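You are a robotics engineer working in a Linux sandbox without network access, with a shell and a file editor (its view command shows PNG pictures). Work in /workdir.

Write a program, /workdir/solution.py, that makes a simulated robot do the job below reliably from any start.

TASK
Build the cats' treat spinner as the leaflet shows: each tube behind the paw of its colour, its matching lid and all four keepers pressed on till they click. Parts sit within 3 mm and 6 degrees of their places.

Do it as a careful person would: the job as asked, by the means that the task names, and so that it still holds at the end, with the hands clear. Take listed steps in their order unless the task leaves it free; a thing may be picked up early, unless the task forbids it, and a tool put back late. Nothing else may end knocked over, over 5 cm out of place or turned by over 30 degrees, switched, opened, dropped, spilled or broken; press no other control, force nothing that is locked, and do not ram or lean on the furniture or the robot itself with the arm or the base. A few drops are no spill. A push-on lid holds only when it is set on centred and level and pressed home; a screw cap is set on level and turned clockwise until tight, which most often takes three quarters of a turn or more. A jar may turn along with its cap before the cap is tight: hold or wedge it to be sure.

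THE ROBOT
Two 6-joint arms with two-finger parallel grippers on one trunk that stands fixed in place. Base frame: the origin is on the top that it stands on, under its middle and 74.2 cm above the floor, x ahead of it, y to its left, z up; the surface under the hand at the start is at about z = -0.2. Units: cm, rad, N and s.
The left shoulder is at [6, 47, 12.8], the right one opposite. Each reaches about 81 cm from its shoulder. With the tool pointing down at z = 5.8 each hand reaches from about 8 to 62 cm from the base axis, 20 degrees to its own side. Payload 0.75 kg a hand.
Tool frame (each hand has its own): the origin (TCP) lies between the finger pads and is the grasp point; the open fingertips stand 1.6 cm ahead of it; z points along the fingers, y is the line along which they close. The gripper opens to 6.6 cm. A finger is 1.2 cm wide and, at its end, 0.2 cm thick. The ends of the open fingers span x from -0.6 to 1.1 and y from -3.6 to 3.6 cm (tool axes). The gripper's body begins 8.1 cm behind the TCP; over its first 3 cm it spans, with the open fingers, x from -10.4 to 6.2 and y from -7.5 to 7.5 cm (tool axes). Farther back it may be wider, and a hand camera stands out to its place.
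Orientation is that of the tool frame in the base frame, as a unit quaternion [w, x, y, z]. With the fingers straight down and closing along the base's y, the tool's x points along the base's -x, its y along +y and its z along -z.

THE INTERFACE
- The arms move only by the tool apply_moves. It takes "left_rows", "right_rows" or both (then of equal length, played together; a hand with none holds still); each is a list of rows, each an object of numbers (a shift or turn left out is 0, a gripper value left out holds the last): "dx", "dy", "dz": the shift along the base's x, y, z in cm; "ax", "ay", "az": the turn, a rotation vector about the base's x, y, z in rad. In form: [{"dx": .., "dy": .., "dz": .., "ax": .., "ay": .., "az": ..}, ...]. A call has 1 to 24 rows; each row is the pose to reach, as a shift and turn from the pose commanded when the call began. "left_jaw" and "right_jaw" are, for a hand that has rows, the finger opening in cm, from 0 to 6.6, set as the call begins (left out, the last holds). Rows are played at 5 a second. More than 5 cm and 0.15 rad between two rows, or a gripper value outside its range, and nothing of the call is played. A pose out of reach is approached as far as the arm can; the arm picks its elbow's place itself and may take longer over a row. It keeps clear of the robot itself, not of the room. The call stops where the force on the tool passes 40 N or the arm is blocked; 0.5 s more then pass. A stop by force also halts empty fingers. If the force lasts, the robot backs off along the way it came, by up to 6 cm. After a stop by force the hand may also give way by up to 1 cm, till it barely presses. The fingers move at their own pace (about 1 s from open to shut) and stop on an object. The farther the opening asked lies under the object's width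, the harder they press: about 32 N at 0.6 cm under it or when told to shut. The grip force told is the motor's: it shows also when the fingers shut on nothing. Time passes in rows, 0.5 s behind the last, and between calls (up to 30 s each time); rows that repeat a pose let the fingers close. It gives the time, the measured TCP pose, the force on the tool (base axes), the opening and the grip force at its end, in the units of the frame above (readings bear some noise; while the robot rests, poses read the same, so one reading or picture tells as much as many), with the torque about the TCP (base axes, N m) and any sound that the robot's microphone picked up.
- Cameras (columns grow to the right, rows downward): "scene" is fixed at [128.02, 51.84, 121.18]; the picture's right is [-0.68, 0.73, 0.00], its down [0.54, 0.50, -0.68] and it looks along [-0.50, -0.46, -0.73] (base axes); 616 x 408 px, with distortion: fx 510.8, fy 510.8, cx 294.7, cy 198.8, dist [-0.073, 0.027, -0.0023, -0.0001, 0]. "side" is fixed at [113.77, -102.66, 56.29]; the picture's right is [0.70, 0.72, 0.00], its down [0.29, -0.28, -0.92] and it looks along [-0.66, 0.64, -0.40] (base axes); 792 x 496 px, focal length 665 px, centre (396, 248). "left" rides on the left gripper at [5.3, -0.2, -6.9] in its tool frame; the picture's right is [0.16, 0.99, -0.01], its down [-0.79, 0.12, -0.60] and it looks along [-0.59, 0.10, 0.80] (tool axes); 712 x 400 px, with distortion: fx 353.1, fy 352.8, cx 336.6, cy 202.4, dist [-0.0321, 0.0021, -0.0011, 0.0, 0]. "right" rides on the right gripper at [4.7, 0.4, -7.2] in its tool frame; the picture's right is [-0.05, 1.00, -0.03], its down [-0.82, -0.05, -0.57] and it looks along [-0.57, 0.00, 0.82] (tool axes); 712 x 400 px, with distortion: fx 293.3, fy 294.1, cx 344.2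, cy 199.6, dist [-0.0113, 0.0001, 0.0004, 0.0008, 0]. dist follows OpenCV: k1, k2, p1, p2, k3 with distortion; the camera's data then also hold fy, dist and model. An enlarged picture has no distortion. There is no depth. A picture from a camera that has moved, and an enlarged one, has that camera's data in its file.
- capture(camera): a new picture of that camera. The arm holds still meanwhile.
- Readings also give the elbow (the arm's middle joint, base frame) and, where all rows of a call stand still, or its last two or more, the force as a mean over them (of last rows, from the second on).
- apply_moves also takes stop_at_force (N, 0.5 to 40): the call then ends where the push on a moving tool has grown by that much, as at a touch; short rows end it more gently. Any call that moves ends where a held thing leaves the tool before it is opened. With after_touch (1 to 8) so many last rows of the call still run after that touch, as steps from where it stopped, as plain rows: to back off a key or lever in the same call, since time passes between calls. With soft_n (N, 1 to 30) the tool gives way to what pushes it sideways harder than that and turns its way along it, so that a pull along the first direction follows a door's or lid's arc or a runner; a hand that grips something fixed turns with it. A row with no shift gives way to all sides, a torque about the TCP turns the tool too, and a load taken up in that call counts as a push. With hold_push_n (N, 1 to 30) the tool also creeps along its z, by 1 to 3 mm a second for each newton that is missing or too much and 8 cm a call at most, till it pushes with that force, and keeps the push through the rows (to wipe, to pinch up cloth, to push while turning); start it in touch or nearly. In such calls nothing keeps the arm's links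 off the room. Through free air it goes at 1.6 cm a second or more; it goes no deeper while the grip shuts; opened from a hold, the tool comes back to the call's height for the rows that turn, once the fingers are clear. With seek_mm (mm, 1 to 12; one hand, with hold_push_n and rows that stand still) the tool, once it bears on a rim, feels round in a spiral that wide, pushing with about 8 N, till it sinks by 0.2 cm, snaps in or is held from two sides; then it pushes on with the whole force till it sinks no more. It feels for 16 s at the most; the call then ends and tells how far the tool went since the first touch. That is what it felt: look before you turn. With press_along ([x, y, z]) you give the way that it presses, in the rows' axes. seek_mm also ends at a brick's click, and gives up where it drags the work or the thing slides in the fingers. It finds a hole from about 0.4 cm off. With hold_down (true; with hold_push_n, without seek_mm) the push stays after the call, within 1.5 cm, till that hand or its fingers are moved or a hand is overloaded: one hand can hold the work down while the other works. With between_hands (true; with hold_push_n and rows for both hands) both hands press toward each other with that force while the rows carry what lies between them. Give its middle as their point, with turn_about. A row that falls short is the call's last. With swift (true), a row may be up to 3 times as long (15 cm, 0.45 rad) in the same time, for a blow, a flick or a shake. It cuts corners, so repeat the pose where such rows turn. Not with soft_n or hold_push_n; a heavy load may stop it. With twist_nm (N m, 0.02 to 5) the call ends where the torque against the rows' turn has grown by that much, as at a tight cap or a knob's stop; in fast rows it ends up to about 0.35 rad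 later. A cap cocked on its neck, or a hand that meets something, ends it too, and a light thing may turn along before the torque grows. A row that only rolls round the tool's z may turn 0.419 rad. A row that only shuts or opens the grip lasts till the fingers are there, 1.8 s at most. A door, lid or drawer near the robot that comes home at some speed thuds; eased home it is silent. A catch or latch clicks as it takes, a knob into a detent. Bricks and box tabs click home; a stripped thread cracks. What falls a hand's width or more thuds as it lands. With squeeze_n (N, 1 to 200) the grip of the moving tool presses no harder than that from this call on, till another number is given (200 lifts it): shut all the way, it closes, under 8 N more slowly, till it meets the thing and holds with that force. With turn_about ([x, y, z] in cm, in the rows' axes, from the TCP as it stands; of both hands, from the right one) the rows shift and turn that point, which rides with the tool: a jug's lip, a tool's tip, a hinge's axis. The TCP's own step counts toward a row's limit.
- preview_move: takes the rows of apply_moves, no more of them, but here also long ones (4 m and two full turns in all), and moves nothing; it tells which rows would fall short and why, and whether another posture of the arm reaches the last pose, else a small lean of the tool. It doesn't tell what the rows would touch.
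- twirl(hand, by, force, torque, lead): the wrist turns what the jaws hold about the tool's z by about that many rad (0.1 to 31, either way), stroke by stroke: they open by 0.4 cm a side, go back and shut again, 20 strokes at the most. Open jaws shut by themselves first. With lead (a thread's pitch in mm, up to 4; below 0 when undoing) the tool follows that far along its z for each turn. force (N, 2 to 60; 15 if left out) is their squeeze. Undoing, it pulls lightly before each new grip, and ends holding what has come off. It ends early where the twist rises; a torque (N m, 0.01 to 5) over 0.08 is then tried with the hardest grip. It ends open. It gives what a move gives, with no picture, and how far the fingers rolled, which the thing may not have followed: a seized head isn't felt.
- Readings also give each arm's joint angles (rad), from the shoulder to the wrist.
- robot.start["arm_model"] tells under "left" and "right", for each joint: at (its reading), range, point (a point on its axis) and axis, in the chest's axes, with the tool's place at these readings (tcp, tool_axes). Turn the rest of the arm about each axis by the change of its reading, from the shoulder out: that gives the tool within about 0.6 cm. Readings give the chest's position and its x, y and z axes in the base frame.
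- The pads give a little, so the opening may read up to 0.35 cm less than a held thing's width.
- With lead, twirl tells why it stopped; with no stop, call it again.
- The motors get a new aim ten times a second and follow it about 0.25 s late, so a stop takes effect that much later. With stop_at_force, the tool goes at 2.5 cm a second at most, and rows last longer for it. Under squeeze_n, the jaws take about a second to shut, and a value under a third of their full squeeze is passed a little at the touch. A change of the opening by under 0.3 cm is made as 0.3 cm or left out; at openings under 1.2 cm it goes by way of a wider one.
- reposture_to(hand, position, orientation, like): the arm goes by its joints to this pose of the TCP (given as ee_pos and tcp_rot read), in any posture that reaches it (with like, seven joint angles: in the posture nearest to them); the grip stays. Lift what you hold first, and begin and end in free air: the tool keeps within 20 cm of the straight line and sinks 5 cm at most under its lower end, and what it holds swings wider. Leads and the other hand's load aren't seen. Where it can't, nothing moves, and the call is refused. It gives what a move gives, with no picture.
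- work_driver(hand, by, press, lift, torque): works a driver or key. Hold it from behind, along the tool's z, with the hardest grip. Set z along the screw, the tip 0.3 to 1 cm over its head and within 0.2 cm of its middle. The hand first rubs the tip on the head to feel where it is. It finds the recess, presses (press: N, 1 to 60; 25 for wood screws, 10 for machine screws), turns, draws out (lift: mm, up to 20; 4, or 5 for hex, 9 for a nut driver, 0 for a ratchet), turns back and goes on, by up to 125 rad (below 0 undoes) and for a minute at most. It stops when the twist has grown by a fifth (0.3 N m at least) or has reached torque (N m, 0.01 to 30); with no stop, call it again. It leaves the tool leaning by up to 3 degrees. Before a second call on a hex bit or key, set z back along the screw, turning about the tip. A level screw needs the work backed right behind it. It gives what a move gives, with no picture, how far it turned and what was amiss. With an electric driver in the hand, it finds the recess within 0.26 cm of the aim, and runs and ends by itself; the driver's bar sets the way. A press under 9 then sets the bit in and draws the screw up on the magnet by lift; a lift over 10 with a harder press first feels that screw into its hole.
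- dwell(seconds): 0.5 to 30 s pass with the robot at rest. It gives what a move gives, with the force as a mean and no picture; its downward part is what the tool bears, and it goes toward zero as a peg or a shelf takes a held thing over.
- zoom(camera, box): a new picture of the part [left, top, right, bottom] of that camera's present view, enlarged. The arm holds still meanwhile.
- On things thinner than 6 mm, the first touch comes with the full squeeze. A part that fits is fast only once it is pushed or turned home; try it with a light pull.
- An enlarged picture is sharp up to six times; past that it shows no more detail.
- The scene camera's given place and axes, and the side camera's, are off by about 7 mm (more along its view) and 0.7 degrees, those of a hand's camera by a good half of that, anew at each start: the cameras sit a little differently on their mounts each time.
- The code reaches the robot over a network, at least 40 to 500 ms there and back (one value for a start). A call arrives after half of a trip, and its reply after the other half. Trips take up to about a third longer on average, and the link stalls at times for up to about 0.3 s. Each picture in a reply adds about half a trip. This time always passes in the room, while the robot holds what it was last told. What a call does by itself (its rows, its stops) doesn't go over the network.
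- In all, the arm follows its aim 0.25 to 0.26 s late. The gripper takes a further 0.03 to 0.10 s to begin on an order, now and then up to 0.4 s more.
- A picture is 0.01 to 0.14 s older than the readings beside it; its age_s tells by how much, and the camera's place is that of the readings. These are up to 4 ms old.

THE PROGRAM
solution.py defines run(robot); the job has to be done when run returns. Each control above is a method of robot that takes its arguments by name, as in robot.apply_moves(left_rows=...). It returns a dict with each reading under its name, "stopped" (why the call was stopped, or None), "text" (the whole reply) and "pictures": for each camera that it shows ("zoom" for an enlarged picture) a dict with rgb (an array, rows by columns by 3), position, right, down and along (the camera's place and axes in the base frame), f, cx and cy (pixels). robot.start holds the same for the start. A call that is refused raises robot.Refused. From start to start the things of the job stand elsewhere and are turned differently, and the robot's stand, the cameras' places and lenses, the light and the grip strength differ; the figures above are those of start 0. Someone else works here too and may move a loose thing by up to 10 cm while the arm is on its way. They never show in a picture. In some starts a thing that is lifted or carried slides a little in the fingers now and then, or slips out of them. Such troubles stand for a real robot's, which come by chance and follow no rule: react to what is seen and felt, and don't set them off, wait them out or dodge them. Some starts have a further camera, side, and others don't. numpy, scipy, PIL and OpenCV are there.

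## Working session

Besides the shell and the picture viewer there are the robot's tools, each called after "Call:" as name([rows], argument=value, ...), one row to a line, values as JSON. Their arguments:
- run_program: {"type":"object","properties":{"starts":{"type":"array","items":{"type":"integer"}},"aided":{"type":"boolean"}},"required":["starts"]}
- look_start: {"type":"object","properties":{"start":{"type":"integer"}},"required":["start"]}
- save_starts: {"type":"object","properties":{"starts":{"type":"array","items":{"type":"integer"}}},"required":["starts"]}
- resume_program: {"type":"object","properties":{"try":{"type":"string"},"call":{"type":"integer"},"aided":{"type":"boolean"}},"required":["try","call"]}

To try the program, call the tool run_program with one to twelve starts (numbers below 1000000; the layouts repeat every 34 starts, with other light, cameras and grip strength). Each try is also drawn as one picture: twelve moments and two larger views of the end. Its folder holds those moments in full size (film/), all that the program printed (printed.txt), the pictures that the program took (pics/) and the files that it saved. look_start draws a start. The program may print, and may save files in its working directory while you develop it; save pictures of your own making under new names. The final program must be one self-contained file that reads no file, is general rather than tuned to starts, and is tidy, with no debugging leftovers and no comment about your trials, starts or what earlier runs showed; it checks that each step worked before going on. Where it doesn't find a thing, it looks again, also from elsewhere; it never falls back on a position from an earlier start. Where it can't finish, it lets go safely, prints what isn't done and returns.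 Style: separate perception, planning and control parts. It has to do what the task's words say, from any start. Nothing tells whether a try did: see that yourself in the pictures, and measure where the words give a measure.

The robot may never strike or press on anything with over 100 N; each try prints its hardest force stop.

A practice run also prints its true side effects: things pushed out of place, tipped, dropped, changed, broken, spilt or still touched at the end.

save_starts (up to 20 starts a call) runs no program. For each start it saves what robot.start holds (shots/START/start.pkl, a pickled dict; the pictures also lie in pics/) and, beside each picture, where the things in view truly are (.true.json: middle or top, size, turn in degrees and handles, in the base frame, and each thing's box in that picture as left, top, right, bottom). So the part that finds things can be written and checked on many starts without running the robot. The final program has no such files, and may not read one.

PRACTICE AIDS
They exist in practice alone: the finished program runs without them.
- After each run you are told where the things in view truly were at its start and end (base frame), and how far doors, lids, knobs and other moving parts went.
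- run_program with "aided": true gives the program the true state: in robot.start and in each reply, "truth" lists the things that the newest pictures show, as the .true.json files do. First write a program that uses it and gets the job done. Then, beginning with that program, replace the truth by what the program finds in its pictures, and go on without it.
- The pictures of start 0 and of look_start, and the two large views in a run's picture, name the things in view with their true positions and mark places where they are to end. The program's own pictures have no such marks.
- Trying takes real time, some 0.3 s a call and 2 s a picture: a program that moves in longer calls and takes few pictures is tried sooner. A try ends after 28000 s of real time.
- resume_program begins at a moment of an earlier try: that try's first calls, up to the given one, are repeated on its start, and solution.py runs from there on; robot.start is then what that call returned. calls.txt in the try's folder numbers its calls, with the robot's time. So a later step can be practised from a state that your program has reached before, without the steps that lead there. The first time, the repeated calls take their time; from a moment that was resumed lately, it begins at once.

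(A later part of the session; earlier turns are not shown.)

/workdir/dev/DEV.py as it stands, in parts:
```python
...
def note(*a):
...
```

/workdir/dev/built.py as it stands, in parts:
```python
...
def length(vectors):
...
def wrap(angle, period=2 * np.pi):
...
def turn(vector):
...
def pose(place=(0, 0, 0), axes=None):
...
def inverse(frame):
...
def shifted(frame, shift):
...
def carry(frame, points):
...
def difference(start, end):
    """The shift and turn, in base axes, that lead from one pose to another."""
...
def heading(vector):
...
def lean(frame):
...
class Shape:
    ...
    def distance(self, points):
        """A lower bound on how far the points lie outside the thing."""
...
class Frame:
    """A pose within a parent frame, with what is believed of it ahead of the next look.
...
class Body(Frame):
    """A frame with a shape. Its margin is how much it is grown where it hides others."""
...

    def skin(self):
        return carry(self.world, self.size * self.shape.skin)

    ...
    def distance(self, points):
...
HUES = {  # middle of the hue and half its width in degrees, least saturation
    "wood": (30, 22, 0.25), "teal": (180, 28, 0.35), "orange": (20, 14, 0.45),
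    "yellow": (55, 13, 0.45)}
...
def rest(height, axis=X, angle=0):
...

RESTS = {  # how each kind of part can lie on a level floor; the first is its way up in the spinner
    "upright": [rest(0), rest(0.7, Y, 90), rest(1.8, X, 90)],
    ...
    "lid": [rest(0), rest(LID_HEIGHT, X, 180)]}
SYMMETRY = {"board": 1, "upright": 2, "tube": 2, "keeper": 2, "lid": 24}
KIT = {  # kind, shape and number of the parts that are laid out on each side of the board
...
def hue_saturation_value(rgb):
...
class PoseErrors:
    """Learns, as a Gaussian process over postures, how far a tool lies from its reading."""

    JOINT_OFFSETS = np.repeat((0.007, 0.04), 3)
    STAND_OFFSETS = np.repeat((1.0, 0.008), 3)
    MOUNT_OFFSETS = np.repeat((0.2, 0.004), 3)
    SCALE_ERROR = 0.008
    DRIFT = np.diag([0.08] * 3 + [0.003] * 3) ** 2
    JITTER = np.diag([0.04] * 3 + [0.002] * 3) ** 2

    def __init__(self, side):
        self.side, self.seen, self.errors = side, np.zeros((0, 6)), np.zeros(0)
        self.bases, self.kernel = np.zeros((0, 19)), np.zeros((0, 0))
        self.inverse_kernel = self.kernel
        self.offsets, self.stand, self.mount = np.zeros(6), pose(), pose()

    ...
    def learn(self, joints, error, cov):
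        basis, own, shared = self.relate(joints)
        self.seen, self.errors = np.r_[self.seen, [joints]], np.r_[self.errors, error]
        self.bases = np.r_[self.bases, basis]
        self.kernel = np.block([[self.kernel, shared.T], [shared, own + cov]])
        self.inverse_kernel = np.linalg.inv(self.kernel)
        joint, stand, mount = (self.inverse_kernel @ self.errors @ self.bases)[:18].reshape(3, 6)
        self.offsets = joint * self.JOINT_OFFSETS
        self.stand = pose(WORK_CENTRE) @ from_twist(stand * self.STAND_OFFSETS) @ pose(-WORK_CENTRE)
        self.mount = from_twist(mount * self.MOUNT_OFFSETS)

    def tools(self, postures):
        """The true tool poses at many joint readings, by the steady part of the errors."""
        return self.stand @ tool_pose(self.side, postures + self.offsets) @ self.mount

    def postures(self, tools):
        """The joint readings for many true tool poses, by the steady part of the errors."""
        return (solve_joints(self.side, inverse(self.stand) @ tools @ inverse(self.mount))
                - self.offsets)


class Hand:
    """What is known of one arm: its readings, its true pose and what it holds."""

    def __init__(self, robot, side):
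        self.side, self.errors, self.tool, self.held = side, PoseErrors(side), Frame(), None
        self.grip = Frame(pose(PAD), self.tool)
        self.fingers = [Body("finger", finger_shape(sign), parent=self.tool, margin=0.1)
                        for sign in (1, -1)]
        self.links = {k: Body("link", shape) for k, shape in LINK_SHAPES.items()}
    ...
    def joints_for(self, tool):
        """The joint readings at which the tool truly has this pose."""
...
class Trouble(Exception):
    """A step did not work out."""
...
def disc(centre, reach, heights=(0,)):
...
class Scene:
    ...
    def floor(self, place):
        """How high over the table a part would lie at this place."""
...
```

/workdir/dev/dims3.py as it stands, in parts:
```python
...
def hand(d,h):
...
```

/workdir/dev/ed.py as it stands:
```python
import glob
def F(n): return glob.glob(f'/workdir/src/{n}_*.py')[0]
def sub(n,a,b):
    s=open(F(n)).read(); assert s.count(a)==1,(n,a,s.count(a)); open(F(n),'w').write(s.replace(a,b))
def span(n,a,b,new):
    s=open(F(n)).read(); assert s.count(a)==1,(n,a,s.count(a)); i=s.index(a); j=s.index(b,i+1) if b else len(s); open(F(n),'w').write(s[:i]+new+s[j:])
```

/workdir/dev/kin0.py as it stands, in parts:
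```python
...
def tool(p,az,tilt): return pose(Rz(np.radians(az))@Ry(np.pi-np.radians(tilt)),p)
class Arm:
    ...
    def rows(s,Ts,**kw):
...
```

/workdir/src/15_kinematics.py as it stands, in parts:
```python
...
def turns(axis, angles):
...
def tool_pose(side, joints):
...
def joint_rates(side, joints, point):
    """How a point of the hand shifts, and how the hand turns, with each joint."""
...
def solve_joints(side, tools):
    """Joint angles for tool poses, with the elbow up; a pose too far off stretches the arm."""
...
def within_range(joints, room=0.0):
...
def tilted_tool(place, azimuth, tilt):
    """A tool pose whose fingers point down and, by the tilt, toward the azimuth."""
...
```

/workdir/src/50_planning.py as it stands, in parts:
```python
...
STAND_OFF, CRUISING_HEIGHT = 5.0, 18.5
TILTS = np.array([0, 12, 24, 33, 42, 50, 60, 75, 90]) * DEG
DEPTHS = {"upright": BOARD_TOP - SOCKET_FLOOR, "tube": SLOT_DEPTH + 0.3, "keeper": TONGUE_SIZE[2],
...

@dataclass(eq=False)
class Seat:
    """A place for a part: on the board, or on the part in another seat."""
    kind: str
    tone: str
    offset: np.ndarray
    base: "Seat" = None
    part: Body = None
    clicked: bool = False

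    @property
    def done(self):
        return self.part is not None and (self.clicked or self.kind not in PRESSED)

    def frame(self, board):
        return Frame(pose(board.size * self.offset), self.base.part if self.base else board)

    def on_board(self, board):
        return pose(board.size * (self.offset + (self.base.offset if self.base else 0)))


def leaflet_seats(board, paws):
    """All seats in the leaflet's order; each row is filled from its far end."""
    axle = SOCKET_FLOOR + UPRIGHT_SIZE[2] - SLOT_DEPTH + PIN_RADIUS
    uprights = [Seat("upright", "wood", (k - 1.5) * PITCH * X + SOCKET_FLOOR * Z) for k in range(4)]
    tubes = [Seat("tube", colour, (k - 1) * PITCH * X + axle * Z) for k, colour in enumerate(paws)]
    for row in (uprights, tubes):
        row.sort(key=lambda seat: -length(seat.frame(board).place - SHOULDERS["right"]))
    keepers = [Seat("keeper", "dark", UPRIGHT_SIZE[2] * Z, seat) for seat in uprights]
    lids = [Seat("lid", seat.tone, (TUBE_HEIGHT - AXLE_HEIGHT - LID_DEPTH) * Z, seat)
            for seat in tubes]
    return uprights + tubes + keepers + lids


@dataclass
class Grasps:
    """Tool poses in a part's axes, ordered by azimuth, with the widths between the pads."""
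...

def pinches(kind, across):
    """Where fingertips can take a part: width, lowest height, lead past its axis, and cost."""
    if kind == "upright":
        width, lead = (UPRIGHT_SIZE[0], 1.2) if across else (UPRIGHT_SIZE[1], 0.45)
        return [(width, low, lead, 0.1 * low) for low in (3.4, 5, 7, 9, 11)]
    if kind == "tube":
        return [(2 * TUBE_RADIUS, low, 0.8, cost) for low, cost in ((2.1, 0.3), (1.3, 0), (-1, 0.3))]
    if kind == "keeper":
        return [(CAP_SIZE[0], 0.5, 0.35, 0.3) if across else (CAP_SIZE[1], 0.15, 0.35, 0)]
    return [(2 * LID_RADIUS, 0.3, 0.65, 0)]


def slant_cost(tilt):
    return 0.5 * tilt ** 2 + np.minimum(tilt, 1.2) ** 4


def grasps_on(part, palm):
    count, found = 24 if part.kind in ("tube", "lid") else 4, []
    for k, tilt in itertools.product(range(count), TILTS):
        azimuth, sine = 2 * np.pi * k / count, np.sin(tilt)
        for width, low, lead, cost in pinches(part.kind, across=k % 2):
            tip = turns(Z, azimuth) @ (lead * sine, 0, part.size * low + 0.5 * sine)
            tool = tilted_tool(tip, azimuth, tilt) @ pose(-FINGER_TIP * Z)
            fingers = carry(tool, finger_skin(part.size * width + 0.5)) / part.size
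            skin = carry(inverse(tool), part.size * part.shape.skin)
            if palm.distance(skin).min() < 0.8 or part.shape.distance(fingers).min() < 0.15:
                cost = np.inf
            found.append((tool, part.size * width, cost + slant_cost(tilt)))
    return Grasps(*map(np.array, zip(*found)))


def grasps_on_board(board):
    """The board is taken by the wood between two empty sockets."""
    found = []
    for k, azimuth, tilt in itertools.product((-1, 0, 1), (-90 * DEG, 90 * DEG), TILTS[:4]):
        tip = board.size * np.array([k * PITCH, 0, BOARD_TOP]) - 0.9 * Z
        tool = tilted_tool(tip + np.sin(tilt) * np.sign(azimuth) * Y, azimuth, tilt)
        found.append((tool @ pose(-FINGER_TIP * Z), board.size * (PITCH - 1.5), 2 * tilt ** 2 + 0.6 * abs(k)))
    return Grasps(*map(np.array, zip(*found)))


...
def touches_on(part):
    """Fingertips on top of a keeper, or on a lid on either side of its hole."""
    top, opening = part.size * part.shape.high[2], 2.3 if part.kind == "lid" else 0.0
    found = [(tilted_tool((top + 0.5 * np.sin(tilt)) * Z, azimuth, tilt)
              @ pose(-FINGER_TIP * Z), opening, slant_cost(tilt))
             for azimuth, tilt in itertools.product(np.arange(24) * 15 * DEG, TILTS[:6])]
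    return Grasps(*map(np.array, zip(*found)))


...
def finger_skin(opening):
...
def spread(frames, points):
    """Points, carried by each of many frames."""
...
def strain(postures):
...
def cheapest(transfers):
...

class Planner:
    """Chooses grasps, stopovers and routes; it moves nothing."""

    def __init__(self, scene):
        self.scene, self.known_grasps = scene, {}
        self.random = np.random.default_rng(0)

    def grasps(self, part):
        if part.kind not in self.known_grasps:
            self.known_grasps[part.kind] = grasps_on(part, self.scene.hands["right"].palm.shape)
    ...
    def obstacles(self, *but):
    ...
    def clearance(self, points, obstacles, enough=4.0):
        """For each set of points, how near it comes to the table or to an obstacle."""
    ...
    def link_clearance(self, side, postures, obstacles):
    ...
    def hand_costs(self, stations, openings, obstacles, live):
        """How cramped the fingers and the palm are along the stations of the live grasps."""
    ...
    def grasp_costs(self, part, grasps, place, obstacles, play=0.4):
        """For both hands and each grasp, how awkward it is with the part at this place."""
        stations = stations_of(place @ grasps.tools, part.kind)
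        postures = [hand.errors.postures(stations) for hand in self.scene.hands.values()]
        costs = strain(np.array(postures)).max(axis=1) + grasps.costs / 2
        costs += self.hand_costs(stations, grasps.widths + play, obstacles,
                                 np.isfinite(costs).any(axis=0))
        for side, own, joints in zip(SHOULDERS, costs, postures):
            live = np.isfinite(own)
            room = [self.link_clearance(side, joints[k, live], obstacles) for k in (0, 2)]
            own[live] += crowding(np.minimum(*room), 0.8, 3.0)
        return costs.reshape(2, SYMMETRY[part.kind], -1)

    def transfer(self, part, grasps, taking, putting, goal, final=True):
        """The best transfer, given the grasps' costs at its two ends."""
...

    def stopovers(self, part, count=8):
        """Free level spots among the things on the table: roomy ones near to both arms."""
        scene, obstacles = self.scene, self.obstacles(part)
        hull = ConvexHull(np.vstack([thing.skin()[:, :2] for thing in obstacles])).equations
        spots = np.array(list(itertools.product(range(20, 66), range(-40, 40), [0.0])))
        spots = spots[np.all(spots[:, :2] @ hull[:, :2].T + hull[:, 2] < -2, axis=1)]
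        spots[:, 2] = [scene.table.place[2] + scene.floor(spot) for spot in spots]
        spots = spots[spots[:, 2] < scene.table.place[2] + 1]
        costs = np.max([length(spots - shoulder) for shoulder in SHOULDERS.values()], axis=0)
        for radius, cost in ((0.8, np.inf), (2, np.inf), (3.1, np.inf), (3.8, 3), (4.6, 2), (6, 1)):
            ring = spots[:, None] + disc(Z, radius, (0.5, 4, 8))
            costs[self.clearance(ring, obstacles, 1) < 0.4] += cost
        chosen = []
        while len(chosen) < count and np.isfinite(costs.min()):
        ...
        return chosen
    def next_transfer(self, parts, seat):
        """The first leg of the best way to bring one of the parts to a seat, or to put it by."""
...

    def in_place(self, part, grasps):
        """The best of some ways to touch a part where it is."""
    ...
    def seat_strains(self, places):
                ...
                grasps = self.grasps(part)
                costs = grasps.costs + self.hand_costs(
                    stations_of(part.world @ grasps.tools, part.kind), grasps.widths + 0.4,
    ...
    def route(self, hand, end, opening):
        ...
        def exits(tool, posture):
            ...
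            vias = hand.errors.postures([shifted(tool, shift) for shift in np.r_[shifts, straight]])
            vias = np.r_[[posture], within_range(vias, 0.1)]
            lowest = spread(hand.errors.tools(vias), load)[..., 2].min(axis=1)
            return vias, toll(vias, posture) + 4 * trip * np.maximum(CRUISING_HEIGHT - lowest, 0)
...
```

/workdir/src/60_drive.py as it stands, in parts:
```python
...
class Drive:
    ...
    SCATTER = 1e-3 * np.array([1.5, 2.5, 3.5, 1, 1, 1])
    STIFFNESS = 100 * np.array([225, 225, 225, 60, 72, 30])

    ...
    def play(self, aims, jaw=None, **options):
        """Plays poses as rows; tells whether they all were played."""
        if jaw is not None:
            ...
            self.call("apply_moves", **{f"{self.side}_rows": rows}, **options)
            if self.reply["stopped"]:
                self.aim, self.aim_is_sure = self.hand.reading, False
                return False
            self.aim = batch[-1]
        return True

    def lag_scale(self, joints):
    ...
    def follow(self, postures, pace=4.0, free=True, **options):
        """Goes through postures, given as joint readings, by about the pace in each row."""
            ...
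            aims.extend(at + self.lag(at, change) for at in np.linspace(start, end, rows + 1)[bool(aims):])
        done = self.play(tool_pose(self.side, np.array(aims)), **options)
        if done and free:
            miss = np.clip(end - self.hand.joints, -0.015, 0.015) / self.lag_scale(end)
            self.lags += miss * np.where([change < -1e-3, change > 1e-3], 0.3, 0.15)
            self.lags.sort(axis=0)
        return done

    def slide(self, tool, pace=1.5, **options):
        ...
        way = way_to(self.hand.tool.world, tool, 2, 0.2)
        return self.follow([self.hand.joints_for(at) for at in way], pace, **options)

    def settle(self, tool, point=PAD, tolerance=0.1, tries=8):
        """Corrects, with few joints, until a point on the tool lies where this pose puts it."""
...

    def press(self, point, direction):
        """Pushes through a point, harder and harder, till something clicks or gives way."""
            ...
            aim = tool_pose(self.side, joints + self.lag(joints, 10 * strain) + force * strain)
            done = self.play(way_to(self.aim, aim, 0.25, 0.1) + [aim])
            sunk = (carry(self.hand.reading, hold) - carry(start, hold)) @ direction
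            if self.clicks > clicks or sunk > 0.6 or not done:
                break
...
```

View /workdir/view/b.jpg

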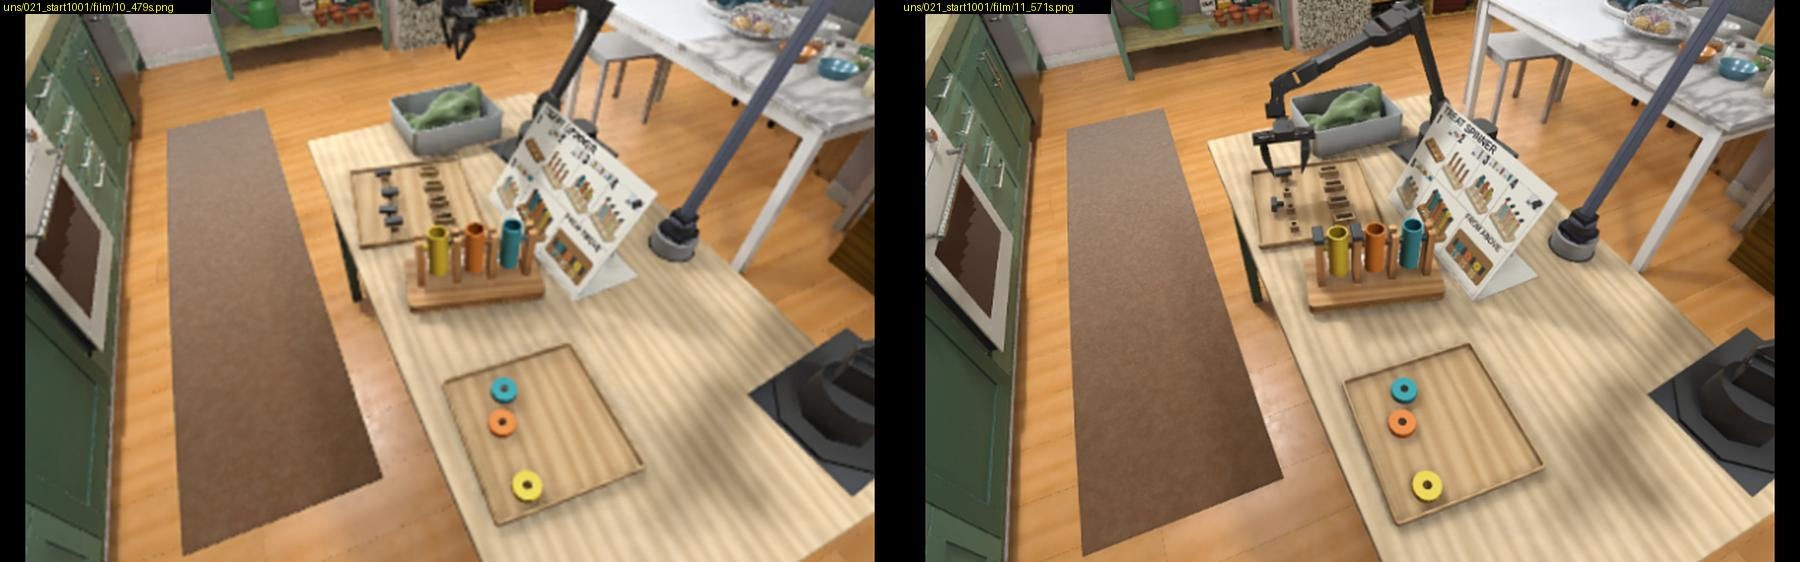

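```bash
cd /workdir/dev; ./x <<'E'
J=ck('021_start2022',292); S=J.scene; P=J.planner; h=S.hands['right']
seat=[s for s in J.seats if not s.done][0]
T=P.next_transfer([h.held],seat.frame(S.board).world)
end=h.joints_for(shifted(T.goal,LIFTS['tube']*Z)@T.grasp)
print(h.joints,end)
load=np.r_[h.palm.shape.skin,finger_skin(h.width),carry(inverse(h.tool.world),h.held.skin())]
for j in (h.joints,end):
  ps=within_range(h.errors.postures([shifted(h.errors.tools(j),k*Z) for k in range(0,20,2)]),.1)
  for o in P.obstacles():
    r=P.link_clearance('right',ps,[o]); r2=P.clearance(spread(h.errors.tools(ps),load),[o])
    if min(r.min(),r2.min())<3: print(o.kind,o.place,r,r2)
E
```

```text
plan tube take [inf  0.] put [ inf 0.17] direct 0.13
[ 1.11  0.56  1.07 -0.29  1.2   0.62] [ 0.65  0.65  0.75 -0.27  1.41  0.52]
board [ 48.51 -12.72  -0.73] [4. 4. 4. 4. 4. 4. 4. 4. 4. 4.] [2.27 4.   4.   4.   4.   4.   4.   4.   4.   4.  ]
upright [38.16 -8.2   0.19] [4. 4. 4. 4. 4. 4. 4. 4. 4. 4.] [4.   4.   4.   4.   4.   4.   4.   2.87 2.86 2.9 ]
board [ 48.51 -12.72  -0.73] [4. 4. 4. 4. 4. 4. 4. 4. 4. 4.] [4.   4.   4.   1.75 3.29 4.   4.   4.   4.   4.  ]
upright [ 58.97 -17.19   0.21] [4. 4. 4. 4. 4. 4. 4. 4. 4. 4.] [1.26 1.26 1.93 1.81 2.2  2.55 3.11 4.   4.   4.  ]
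upright [ 51.96 -14.17   0.21] [4. 4. 4. 4. 4. 4. 4. 4. 4. 4.] [ 0.87  0.87 -0.03 -0.47  0.11  0.97  1.53  2.3   3.2   3.78]
```

```bash
cd /workdir; grep -B6 -A4 WIDE runs/021_start1003/log.txt | cut -c1-190; cd dev; ./x <<'E'
fs=sorted(glob.glob('../runs/021_start1003/pics/*_zoom.png'),key=lambda f:int(f.split('/')[-1].split('_')[0]))[-3:]
im=cv2.imread(fs[0])[...,::-1]; print(im.shape)
for y in (170,230): print(hue_saturation_value(im[y,255:335:4]).round(2))
fs=sorted(glob.glob('../runs/021_start1001/pics/*_zoom.png'),key=lambda f:int(f.split('/')[-1].split('_')[0]))
print([f.split('/')[-1] for f in fs[:32]])
E
grep adopt ../runs/021_start1001/log.txt
```

```text
  route 1 2 [4.   2.78] 98.45
  look 41 c292 t=349 own 0.71/537 tool [0.02 0.01 0.07] tube [0.58 0.67 0.72]
  look 42 c296 t=352 own 0.72/457 tool [-0.02 -0.01 -0.03] tube [0.59 0.69 0.76]
  settle 2 [ 0.05 -0.02  0.09  0.22  0.5   0.21]
  settle 0 [-0.06  0.07  0.07  0.3  -0.18 -0.02]
  width 3.55 3.65 open 5.85
  WIDE [0.31] [0.64]
  look 43 c305 t=362 own 0.74/267 tool [-0.02 -0.03 -0.04] tube [0.57 0.71 0.7 ]
== ckpt 305 t=362 real 405
plan tube take [inf  0.] put [ inf 0.02] direct 0.03
  route 61 3 [3.02 0.91] 242.28
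(411, 616, 3)
[[ 43.92  41.65  42.25  74.12 138.75 152.14 166.15 169.57 172.65 172.08 173.08 171.43 166.83 160.65 148.8  135.   131.25 140.   125.    86.67]
 [  0.43   0.41   0.37   0.37   0.29   0.39   0.45   0.48   0.48   0.5    0.49   0.49   0.44   0.38   0.34   0.3    0.26   0.28   0.27   0.24]
 [  0.87   0.81   0.75   0.18   0.22   0.28   0.34   0.37   0.4    0.42   0.42   0.4    0.36   0.32   0.29   0.26   0.24   0.21   0.17   0.15]]
[[ 26.38  26.8   47.5   96.   147.5  155.62 165.37 170.67 168.75 169.41 169.41 169.62 170.2  169.79 166.5  164.   160.8  113.33  31.76  25.98]
 [  0.51   0.46   0.43   0.29   0.35   0.39   0.46   0.47   0.48   0.51   0.49   0.51   0.49   0.49   0.43   0.38   0.41   0.18   0.66   0.54]
 [  0.9    0.89   0.22   0.2    0.27   0.32   0.35   0.38   0.39   0.39   0.41   0.4    0.39   0.37   0.36   0.31   0.24   0.2    0.3    0.92]]
['006_zoom.png', '008_zoom.png', '010_zoom.png', '016_zoom.png', '019_zoom.png', '021_zoom.png', '022_zoom.png', '023_zoom.png', '024_zoom.png', '026_zoom.png', '027_zoom.png', '028_zoom.png', '029_zoom.png', '030_zoom.png', '031_zoom.png', '033_zoom.png', '034_zoom.png', '035_zoom.png', '036_zoom.png', '038_zoom.png', '040_zoom.png', '043_zoom.png', '048_zoom.png', '051_zoom.png', '053_zoom.png', '054_zoom.png', '059_zoom.png', '060_zoom.png', '061_zoom.png', '063_zoom.png', '064_zoom.png', '065_zoom.png']
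adopt board [0.82 0.64] [ 49.06 -12.73  -0.4 ]
adopt tray [0.46 0.29 0.28] [ 47.34 -43.93  -0.26]
adopt upright [0.73 0.66 0.66] [ 43.66 -29.44   0.29]
adopt upright [0.7  0.66 0.64] [ 42.3  -38.81   0.28]
adopt upright [0.69 0.66 0.54] [ 40.42 -45.46   0.28]
adopt upright [0.69 0.56 0.47] [ 38.52 -52.14   0.28]
adopt keeper [0.79 0.72 0.7 ] [ 56.21 -35.63   2.15]
adopt keeper [0.72 0.71 0.7 ] [ 52.4  -46.87   2.08]
adopt keeper [0.71 0.7  0.36] [ 55.55 -40.48   2.07]
adopt keeper [0.7  0.26 0.26] [ 50.53 -55.58   2.11]
adopt tray [0.54 0.53 0.42] [55.   23.97 -0.42]
adopt tube [0.56 0.2  0.15] [45.58 14.81  7.25]
adopt tube [0.67 0.21 0.15] [49.73 23.49  7.25]
adopt tube [0.58 0.18 0.09] [51.68 31.54  7.24]
adopt lid [0.7  0.68 0.14] [56.4  15.62  0.02]
adopt lid [0.72 0.13 0.12] [60.2  20.97  0.01]
adopt lid [0.66 0.36 0.13] [62.54 32.27  0.01]
adopt leaflet [0.53 0.36 0.34] [ 29.7  -15.85  -0.49]
adopt tube [0.45 0.14 0.12] [45.98 14.26  7.23]
```

```bash
cd /workdir/dev; python3 - <<'E'
from ed import *
# ---- shapes
sub(20,'"teal": (180, 28, 0.35)','"teal": (172, 40, 0.27)')
span(20,'RESTS = {','SYMMETRY =','''RESTS = {  # how each kind of part can lie on a floor: first as in the spinner, next on its side
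    "upright": [rest(0), rest(0.7, Y, 90), rest(1.8, X, 90)],
    "tube": [rest(AXLE_HEIGHT), rest(TUBE_RADIUS, X, 90), rest(TUBE_HEIGHT - AXLE_HEIGHT, X, 180)],
    "keeper": [rest(TONGUE_SIZE[2]), rest(1.0, Y, 90), rest(1.35, X, 45), rest(1.3, X, 180),
               rest(2.1, X, 90)],
    "lid": [rest(0), rest(LID_RADIUS, X, 90), rest(LID_HEIGHT, X, 180)]}
''')
# ---- geometry
sub(10,'''    def skin(self):
        return carry''','''    def twin(self, local, size=None):
        return Body(self.kind, self.shape, local, self.parent, size or self.size)

    def resting(self, rest, spot, step):
        """Poses in which the body lies in this way on a spot, turned in steps of degrees."""
        local = pose(self.size * rest[:3, 3], rest[:3, :3])
        local[:2, 3] -= carry(local, self.size * (self.shape.low + self.shape.high) / 2)[:2]
        span = 360 / SYMMETRY[self.kind] if abs(rest[2, 2]) > 0.99 else 360
        return [pose(spot, turn(Z * angle * DEG)) @ local for angle in np.arange(0, span, step)]

    def skin(self):
        return carry''')
# ---- robot model
sub(35,'SCALE_ERROR = 0.008','SCALE_ERROR = 0.012')
sub(35,'''self.offsets, self.stand, self.mount = np.zeros(6), pose(), pose()''','''self.offsets, self.stand, self.mount, self.scale = np.zeros(6), pose(), pose(), 0.0''')
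sub(35,'''        joint, stand, mount = (self.inverse_kernel @ self.errors @ self.bases)[:18].reshape(3, 6)
        self.offsets = joint * self.JOINT_OFFSETS
''','''        amounts = self.inverse_kernel @ self.errors @ self.bases
        joint, stand, mount = amounts[:18].reshape(3, 6)
        self.offsets, self.scale = joint * self.JOINT_OFFSETS, amounts[18] * self.SCALE_ERROR
''')
span(35,'    def tools(self, postures)','class Hand','''    def tools(self, postures):
        """The true tool poses at many joint readings, by the steady part of the errors."""
        tools = self.stand @ tool_pose(self.side, postures + self.offsets) @ self.mount
        tools[..., :3, 3] += self.scale * (tools[..., :3, 3] - WORK_CENTRE)
        return tools

    def postures(self, tools):
        """The joint readings for many true tool poses, by the steady part of the errors."""
        tools = inverse(self.stand) @ tools @ inverse(self.mount)
        tools[..., :3, 3] -= self.scale * (tools[..., :3, 3] - WORK_CENTRE)
        return solve_joints(self.side, tools) - self.offsets


''')
# ---- planning
sub(50,'60, 75, 90]) * DEG','60, 75, 90, 105, 120, 132, 144, 162]) * DEG')
span(50,'@dataclass(eq=False)\nclass Seat','def leaflet_seats','''@dataclass(eq=False)
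class Seat:
    """A place for a part: on the board, or on the part in another seat."""
    kind: str
    tone: str
    offset: np.ndarray
    base: "Seat" = None
    part: Body = None
    clicked: bool = False
    steps: int = 0
    presses: int = 0

    @property
    def done(self):
        return self.part is not None and (self.clicked or self.kind not in PRESSED)

    def frame(self, board):
        return Frame(pose(board.size * self.offset), self.base.part if self.base else board)

    def on_board(self, board):
        return pose(board.size * (self.offset + (self.base.offset if self.base else 0)))

    def takes(self, part):
        return (part.kind, part.shape.tone) == (self.kind, self.tone)

    def holds(self, part, board):
        """Whether the part lies in this seat."""
        miss = inverse(self.frame(board).world) @ part.world
        twist = wrap(heading(miss[:, 0]), 2 * np.pi / SYMMETRY[self.kind])
        slant = abs(miss[2, 0]) if self.kind == "tube" else lean(miss)
        return self.takes(part) and length(miss[:3, 3]) < 0.45 and max(slant, abs(twist)) < 9 * DEG


''')
span(50,'def pinches','def grasps_on_board','''def pinches(kind, across):
    """Where fingertips can take a part: width, range of heights, lead past its axis, and cost."""
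    if kind == "upright":
        width, lead = (UPRIGHT_SIZE[0], 1.2) if across else (UPRIGHT_SIZE[1], 0.33)
        return [(width, low, low + 1, lead, 0.1 * low) for low in (3.4, 5, 7, 9, 11)]
    if kind == "tube":
        return [(2 * TUBE_RADIUS, low, low + 1, 0.8, cost)
                for low, cost in ((2.1, 0.3), (1.3, 0), (-1, 0.3))]
    if kind == "keeper":
        return [(CAP_SIZE[0], 0.5, 1.1, 0.35, 0.3) if across else (CAP_SIZE[1], 0.15, 1.1, 0.35, 0)]
    return [(2 * LID_RADIUS, 0.3, 1.1, 0.65, 0)]


def slant_costs(tools):
    tilt = np.arccos(np.clip(-tools[..., 2, 2], -1, 1))
    return np.where(tilt < 92 * DEG, 0.5 * tilt ** 2 + np.minimum(tilt, 1.2) ** 4, np.inf)


def grasps_on(part, palm):
    count, found = 24 if part.kind in ("tube", "lid") else 4, []
    for k, tilt in itertools.product(range(count), np.r_[TILTS, -TILTS[1:]]):
        azimuth, sine = 2 * np.pi * k / count, np.sin(tilt)
        for width, low, high, lead, cost in pinches(part.kind, across=k % 2):
            height = (part.size * low + abs(sine) / 2 if abs(tilt) < 91 * DEG
                      else part.size * high - abs(sine) / 2)
            tip = turns(Z, azimuth) @ (lead * sine, 0, height)
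            tool = tilted_tool(tip, azimuth, tilt) @ pose(-FINGER_TIP * Z)
            fingers = carry(tool, finger_skin(part.size * width + 0.5)) / part.size
            skin = carry(inverse(tool), part.size * part.shape.skin)
            if palm.distance(skin).min() < 0.8 or part.shape.distance(fingers).min() < 0.15:
                cost = np.inf
            found.append((tool, part.size * width, cost))
    return Grasps(*map(np.array, zip(*found)))


''')
sub(50,'opening, slant_cost(tilt))','opening, tilt ** 2)')
sub(50,'costs = strain(np.array(postures)).max(axis=1) + grasps.costs / 2','costs = (grasps.costs + slant_costs(stations[0])) / 2 + strain(np.array(postures)).max(axis=1)')
sub(50,'''                costs = grasps.costs + self.hand_costs(''','''                costs = grasps.costs + slant_costs(grasps.tools) + self.hand_costs(''')
sub(50,'''        self.scene, self.known_grasps = scene, {}
''','''        self.scene, self.known_grasps, self.doubt = scene, {}, 0
''')
sub(50,'''        costs += self.hand_costs(stations, grasps.widths + play''','''        costs += self.random.uniform(0, 0.4 * self.doubt, costs.shape)
        costs += self.hand_costs(stations, grasps.widths + play''')
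span(50,'    def stopovers(self','    def in_place','''    def free_spots(self, part, lying):
        """Roomy level spots among the things: near to both arms or, for a lying part, to one."""
        scene, obstacles = self.scene, self.obstacles(part)
        hull = ConvexHull(np.vstack([thing.skin()[:, :2] for thing in obstacles])).equations
        spots = np.array(list(itertools.product(range(20, 66), range(-60, 60), [0.0])))
        spots = spots[np.all(spots[:, :2] @ hull[:, :2].T + hull[:, 2] < -2, axis=1)]
        spots[:, 2] = [scene.table.place[2] + scene.floor(spot) for spot in spots]
        reaches = np.array([length(spots - shoulder) for shoulder in SHOULDERS.values()])
        cramp = np.where((spots[:, 2] < scene.table.place[2] + 1) & (reaches.min(axis=0) > 30), 0, np.inf)
        for radius, cost in ((0.8, np.inf), (2, np.inf), (3.1, 20), (3.8, 3), (4.6, 2), (6, 1), (7.5, 1)):
            ring = spots[:, None] + disc(Z, radius, (0.5, 4, 8))
            cramp[self.clearance(ring, obstacles, 1) < 0.4] += cost
        wishes = [reaches.max(axis=0)] * 8
        if lying:
            wishes[2:] = [0.1 * np.abs(reach - 47) for reach in reaches] * 2
        chosen = []
        for wish in wishes:
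            if np.isfinite(cramp.min()):
                chosen.append(spots[np.argmin(cramp + wish)])
                cramp[length(spots - chosen[-1]) < 4.5] = np.inf
        return chosen

    def stopovers(self, part):
        """Poses in which a part can be put down and taken anew."""
        lying = lean(part.world) > 25 * DEG
        places = np.array([place for spot in self.free_spots(part, lying)
                           for way in RESTS[part.kind][:1 + lying]
                           for place in part.resting(way, spot, 45)]).reshape(-1, 4, 4)
        skins = spread(places, part.size * part.shape.skin) + 0.5 * Z
        return places[self.clearance(skins, self.obstacles(part), 1) > 0.35]

    def next_transfer(self, parts, seat):
        """The first leg of the best way to bring one of the parts to a seat, or to put it by."""
        usual, holds = self.grasps(parts[0]), {part: self.holds(part) for part in parts}
        part = min(parts, key=lambda part: holds[part][1].min() + 3 * lean(part.world))
        (grasps, taking), obstacles, legs = holds[part], self.obstacles(part), []
        if seat is not None:
            putting = direct = self.grasp_costs(part, usual, seat, obstacles)
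            if grasps is not usual:
                direct = self.grasp_costs(part, grasps, seat, obstacles)
            legs = [self.transfer(each, *holds[each], direct, seat) for each in parts]
            DEV.note('plan', part.kind, 'take', taking.min(axis=(1, 2)), 'put', putting.min(axis=(1, 2)), 'direct', cheapest(legs).cost)
        detour = 1.5 if grasps is usual else 3.0
        if not legs or cheapest(legs).cost > taking.min() + putting.min() + detour:
            places = self.stopovers(part)
            regrasps = [self.grasp_costs(part, usual, place, obstacles) for place in places]
            remaining = (map(lean, places) if seat is None
                         else costs_to_go(regrasps, putting, detour))
            for place, there, onward in zip(places, regrasps, remaining):
                if grasps is not usual:
                    there = self.grasp_costs(part, grasps, place, obstacles)
                legs.append(self.transfer(part, grasps, taking, there, place, False))
                legs[-1].cost += onward
        if not legs or np.isinf(cheapest(legs).cost):
            raise Trouble(f"no hand can bring the {part.kind} to its place")
        return cheapest(legs)

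''')
sub(50,'''class Planner:
    """Chooses grasps, stopovers and routes; it moves nothing."""''','''def costs_to_go(stopovers, putting, detour):
    """From the grasps' costs at stopovers and at a seat: the cheapest way on from each."""
    in_hand, remaining = putting.min(axis=1), []
    for _ in range(3):
        remaining = [detour + (costs.min(axis=1) + in_hand).min() for costs in stopovers]
        for costs, onward in zip(stopovers, remaining):
            in_hand = np.minimum(in_hand, costs.min(axis=1) + onward)
    return remaining


class Planner:
    """Chooses grasps, stopovers and routes. The more doubt it has, the more its choices vary."""''')
sub(50,'''            vias = np.r_[[posture], within_range(vias, 0.1)]
''','''            vias = np.r_[vias, vias[:20], np.tile(posture, (8, 1))]
            vias[-28:, 1] -= self.random.uniform(0.08, 0.35, 28)
            vias = np.r_[[posture], within_range(vias, 0.1)]
''')
# ---- drive
span(60,'    def settle(self','    def press(self','''    def slopes(self, tool, point):
        """How far a point on the tool is from where a pose puts it, and how the joints move it."""
        here = self.hand.tool.world
        return (self.WEIGHTS * difference(here @ pose(point), tool @ pose(point)),
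                self.WEIGHTS[:, None] * joint_rates(self.side, self.hand.joints, carry(here, point)))

    def settle(self, tool, point=PAD, tolerance=0.1, tries=8):
        """Corrects, with few joints, until a point on the tool lies where this pose puts it."""
        choices = np.array(list(itertools.product((0, 1), repeat=6))[1:])
        for _ in range(tries):
            miss, rates = self.slopes(tool, point)
            if length(miss) < tolerance:
                break
            changes = np.linalg.pinv(rates * choices[:, None]) @ miss
            scatter = length(rates.T) * (self.SCATTER * choices + 0.1 * np.abs(changes))
            costs = length(changes @ rates.T - miss) ** 2 + 0.5 * length(scatter) ** 2
            self.follow([self.hand.joints + changes[costs.argmin()]], 1.0)
        DEV.note('  settle', _, difference(self.hand.tool.world @ pose(point), tool @ pose(point)) * [1, 1, 1, 57, 57, 57])

    def creep(self, tool, point):
        """A short step up or down by shoulder and wrist alone, which strays least sideways."""
        miss, rates = self.slopes(tool, point)
        change = np.linalg.pinv(rates * (0, 1, 0, 1, 1, 1)) @ miss
        self.follow([self.hand.joints + change], 0.2, free=False)

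''')
sub(60,'''    STIFFNESS =''','''    WEIGHTS = np.array([1, 1, 0.35, 4, 4, 4])
    STIFFNESS =''')
sub(60,'''            if self.reply["stopped"]:
                self.aim, self.aim_is_sure = self.hand.reading, False
                return False
            self.aim = batch[-1]
        return True
''','''            self.aim = self.hand.reading if self.reply["stopped"] else batch[-1]
            self.aim_is_sure &= not self.reply["stopped"]
            if self.hand.held and self.hand.width < 0.8:
                raise Trouble(f"the {self.hand.held.kind} has slipped out of the fingers")
            if self.reply["stopped"]:
                raise Trouble(f"the {self.side} arm was stopped: {self.reply['stopped']}")
''')
sub(60,'"""Plays poses as rows; tells whether they all were played."""','"""Plays poses as rows."""')
sub(60,'''        done = self.play(tool_pose(self.side, np.array(aims)), **options)
        if done and free:''','''        self.play(tool_pose(self.side, np.array(aims)), **options)
        if free:''')
sub(60,'''            self.lags.sort(axis=0)
        return done
''','''            self.lags.sort(axis=0)
''')
sub(60,'        return self.follow([self.hand.joints_for','        self.follow([self.hand.joints_for')
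sub(60,'done = self.play(way_to','self.play(way_to')
sub(60,' or sunk > 0.6 or not done:',' or sunk > 0.6:')
E
```

```text
(no output)
```

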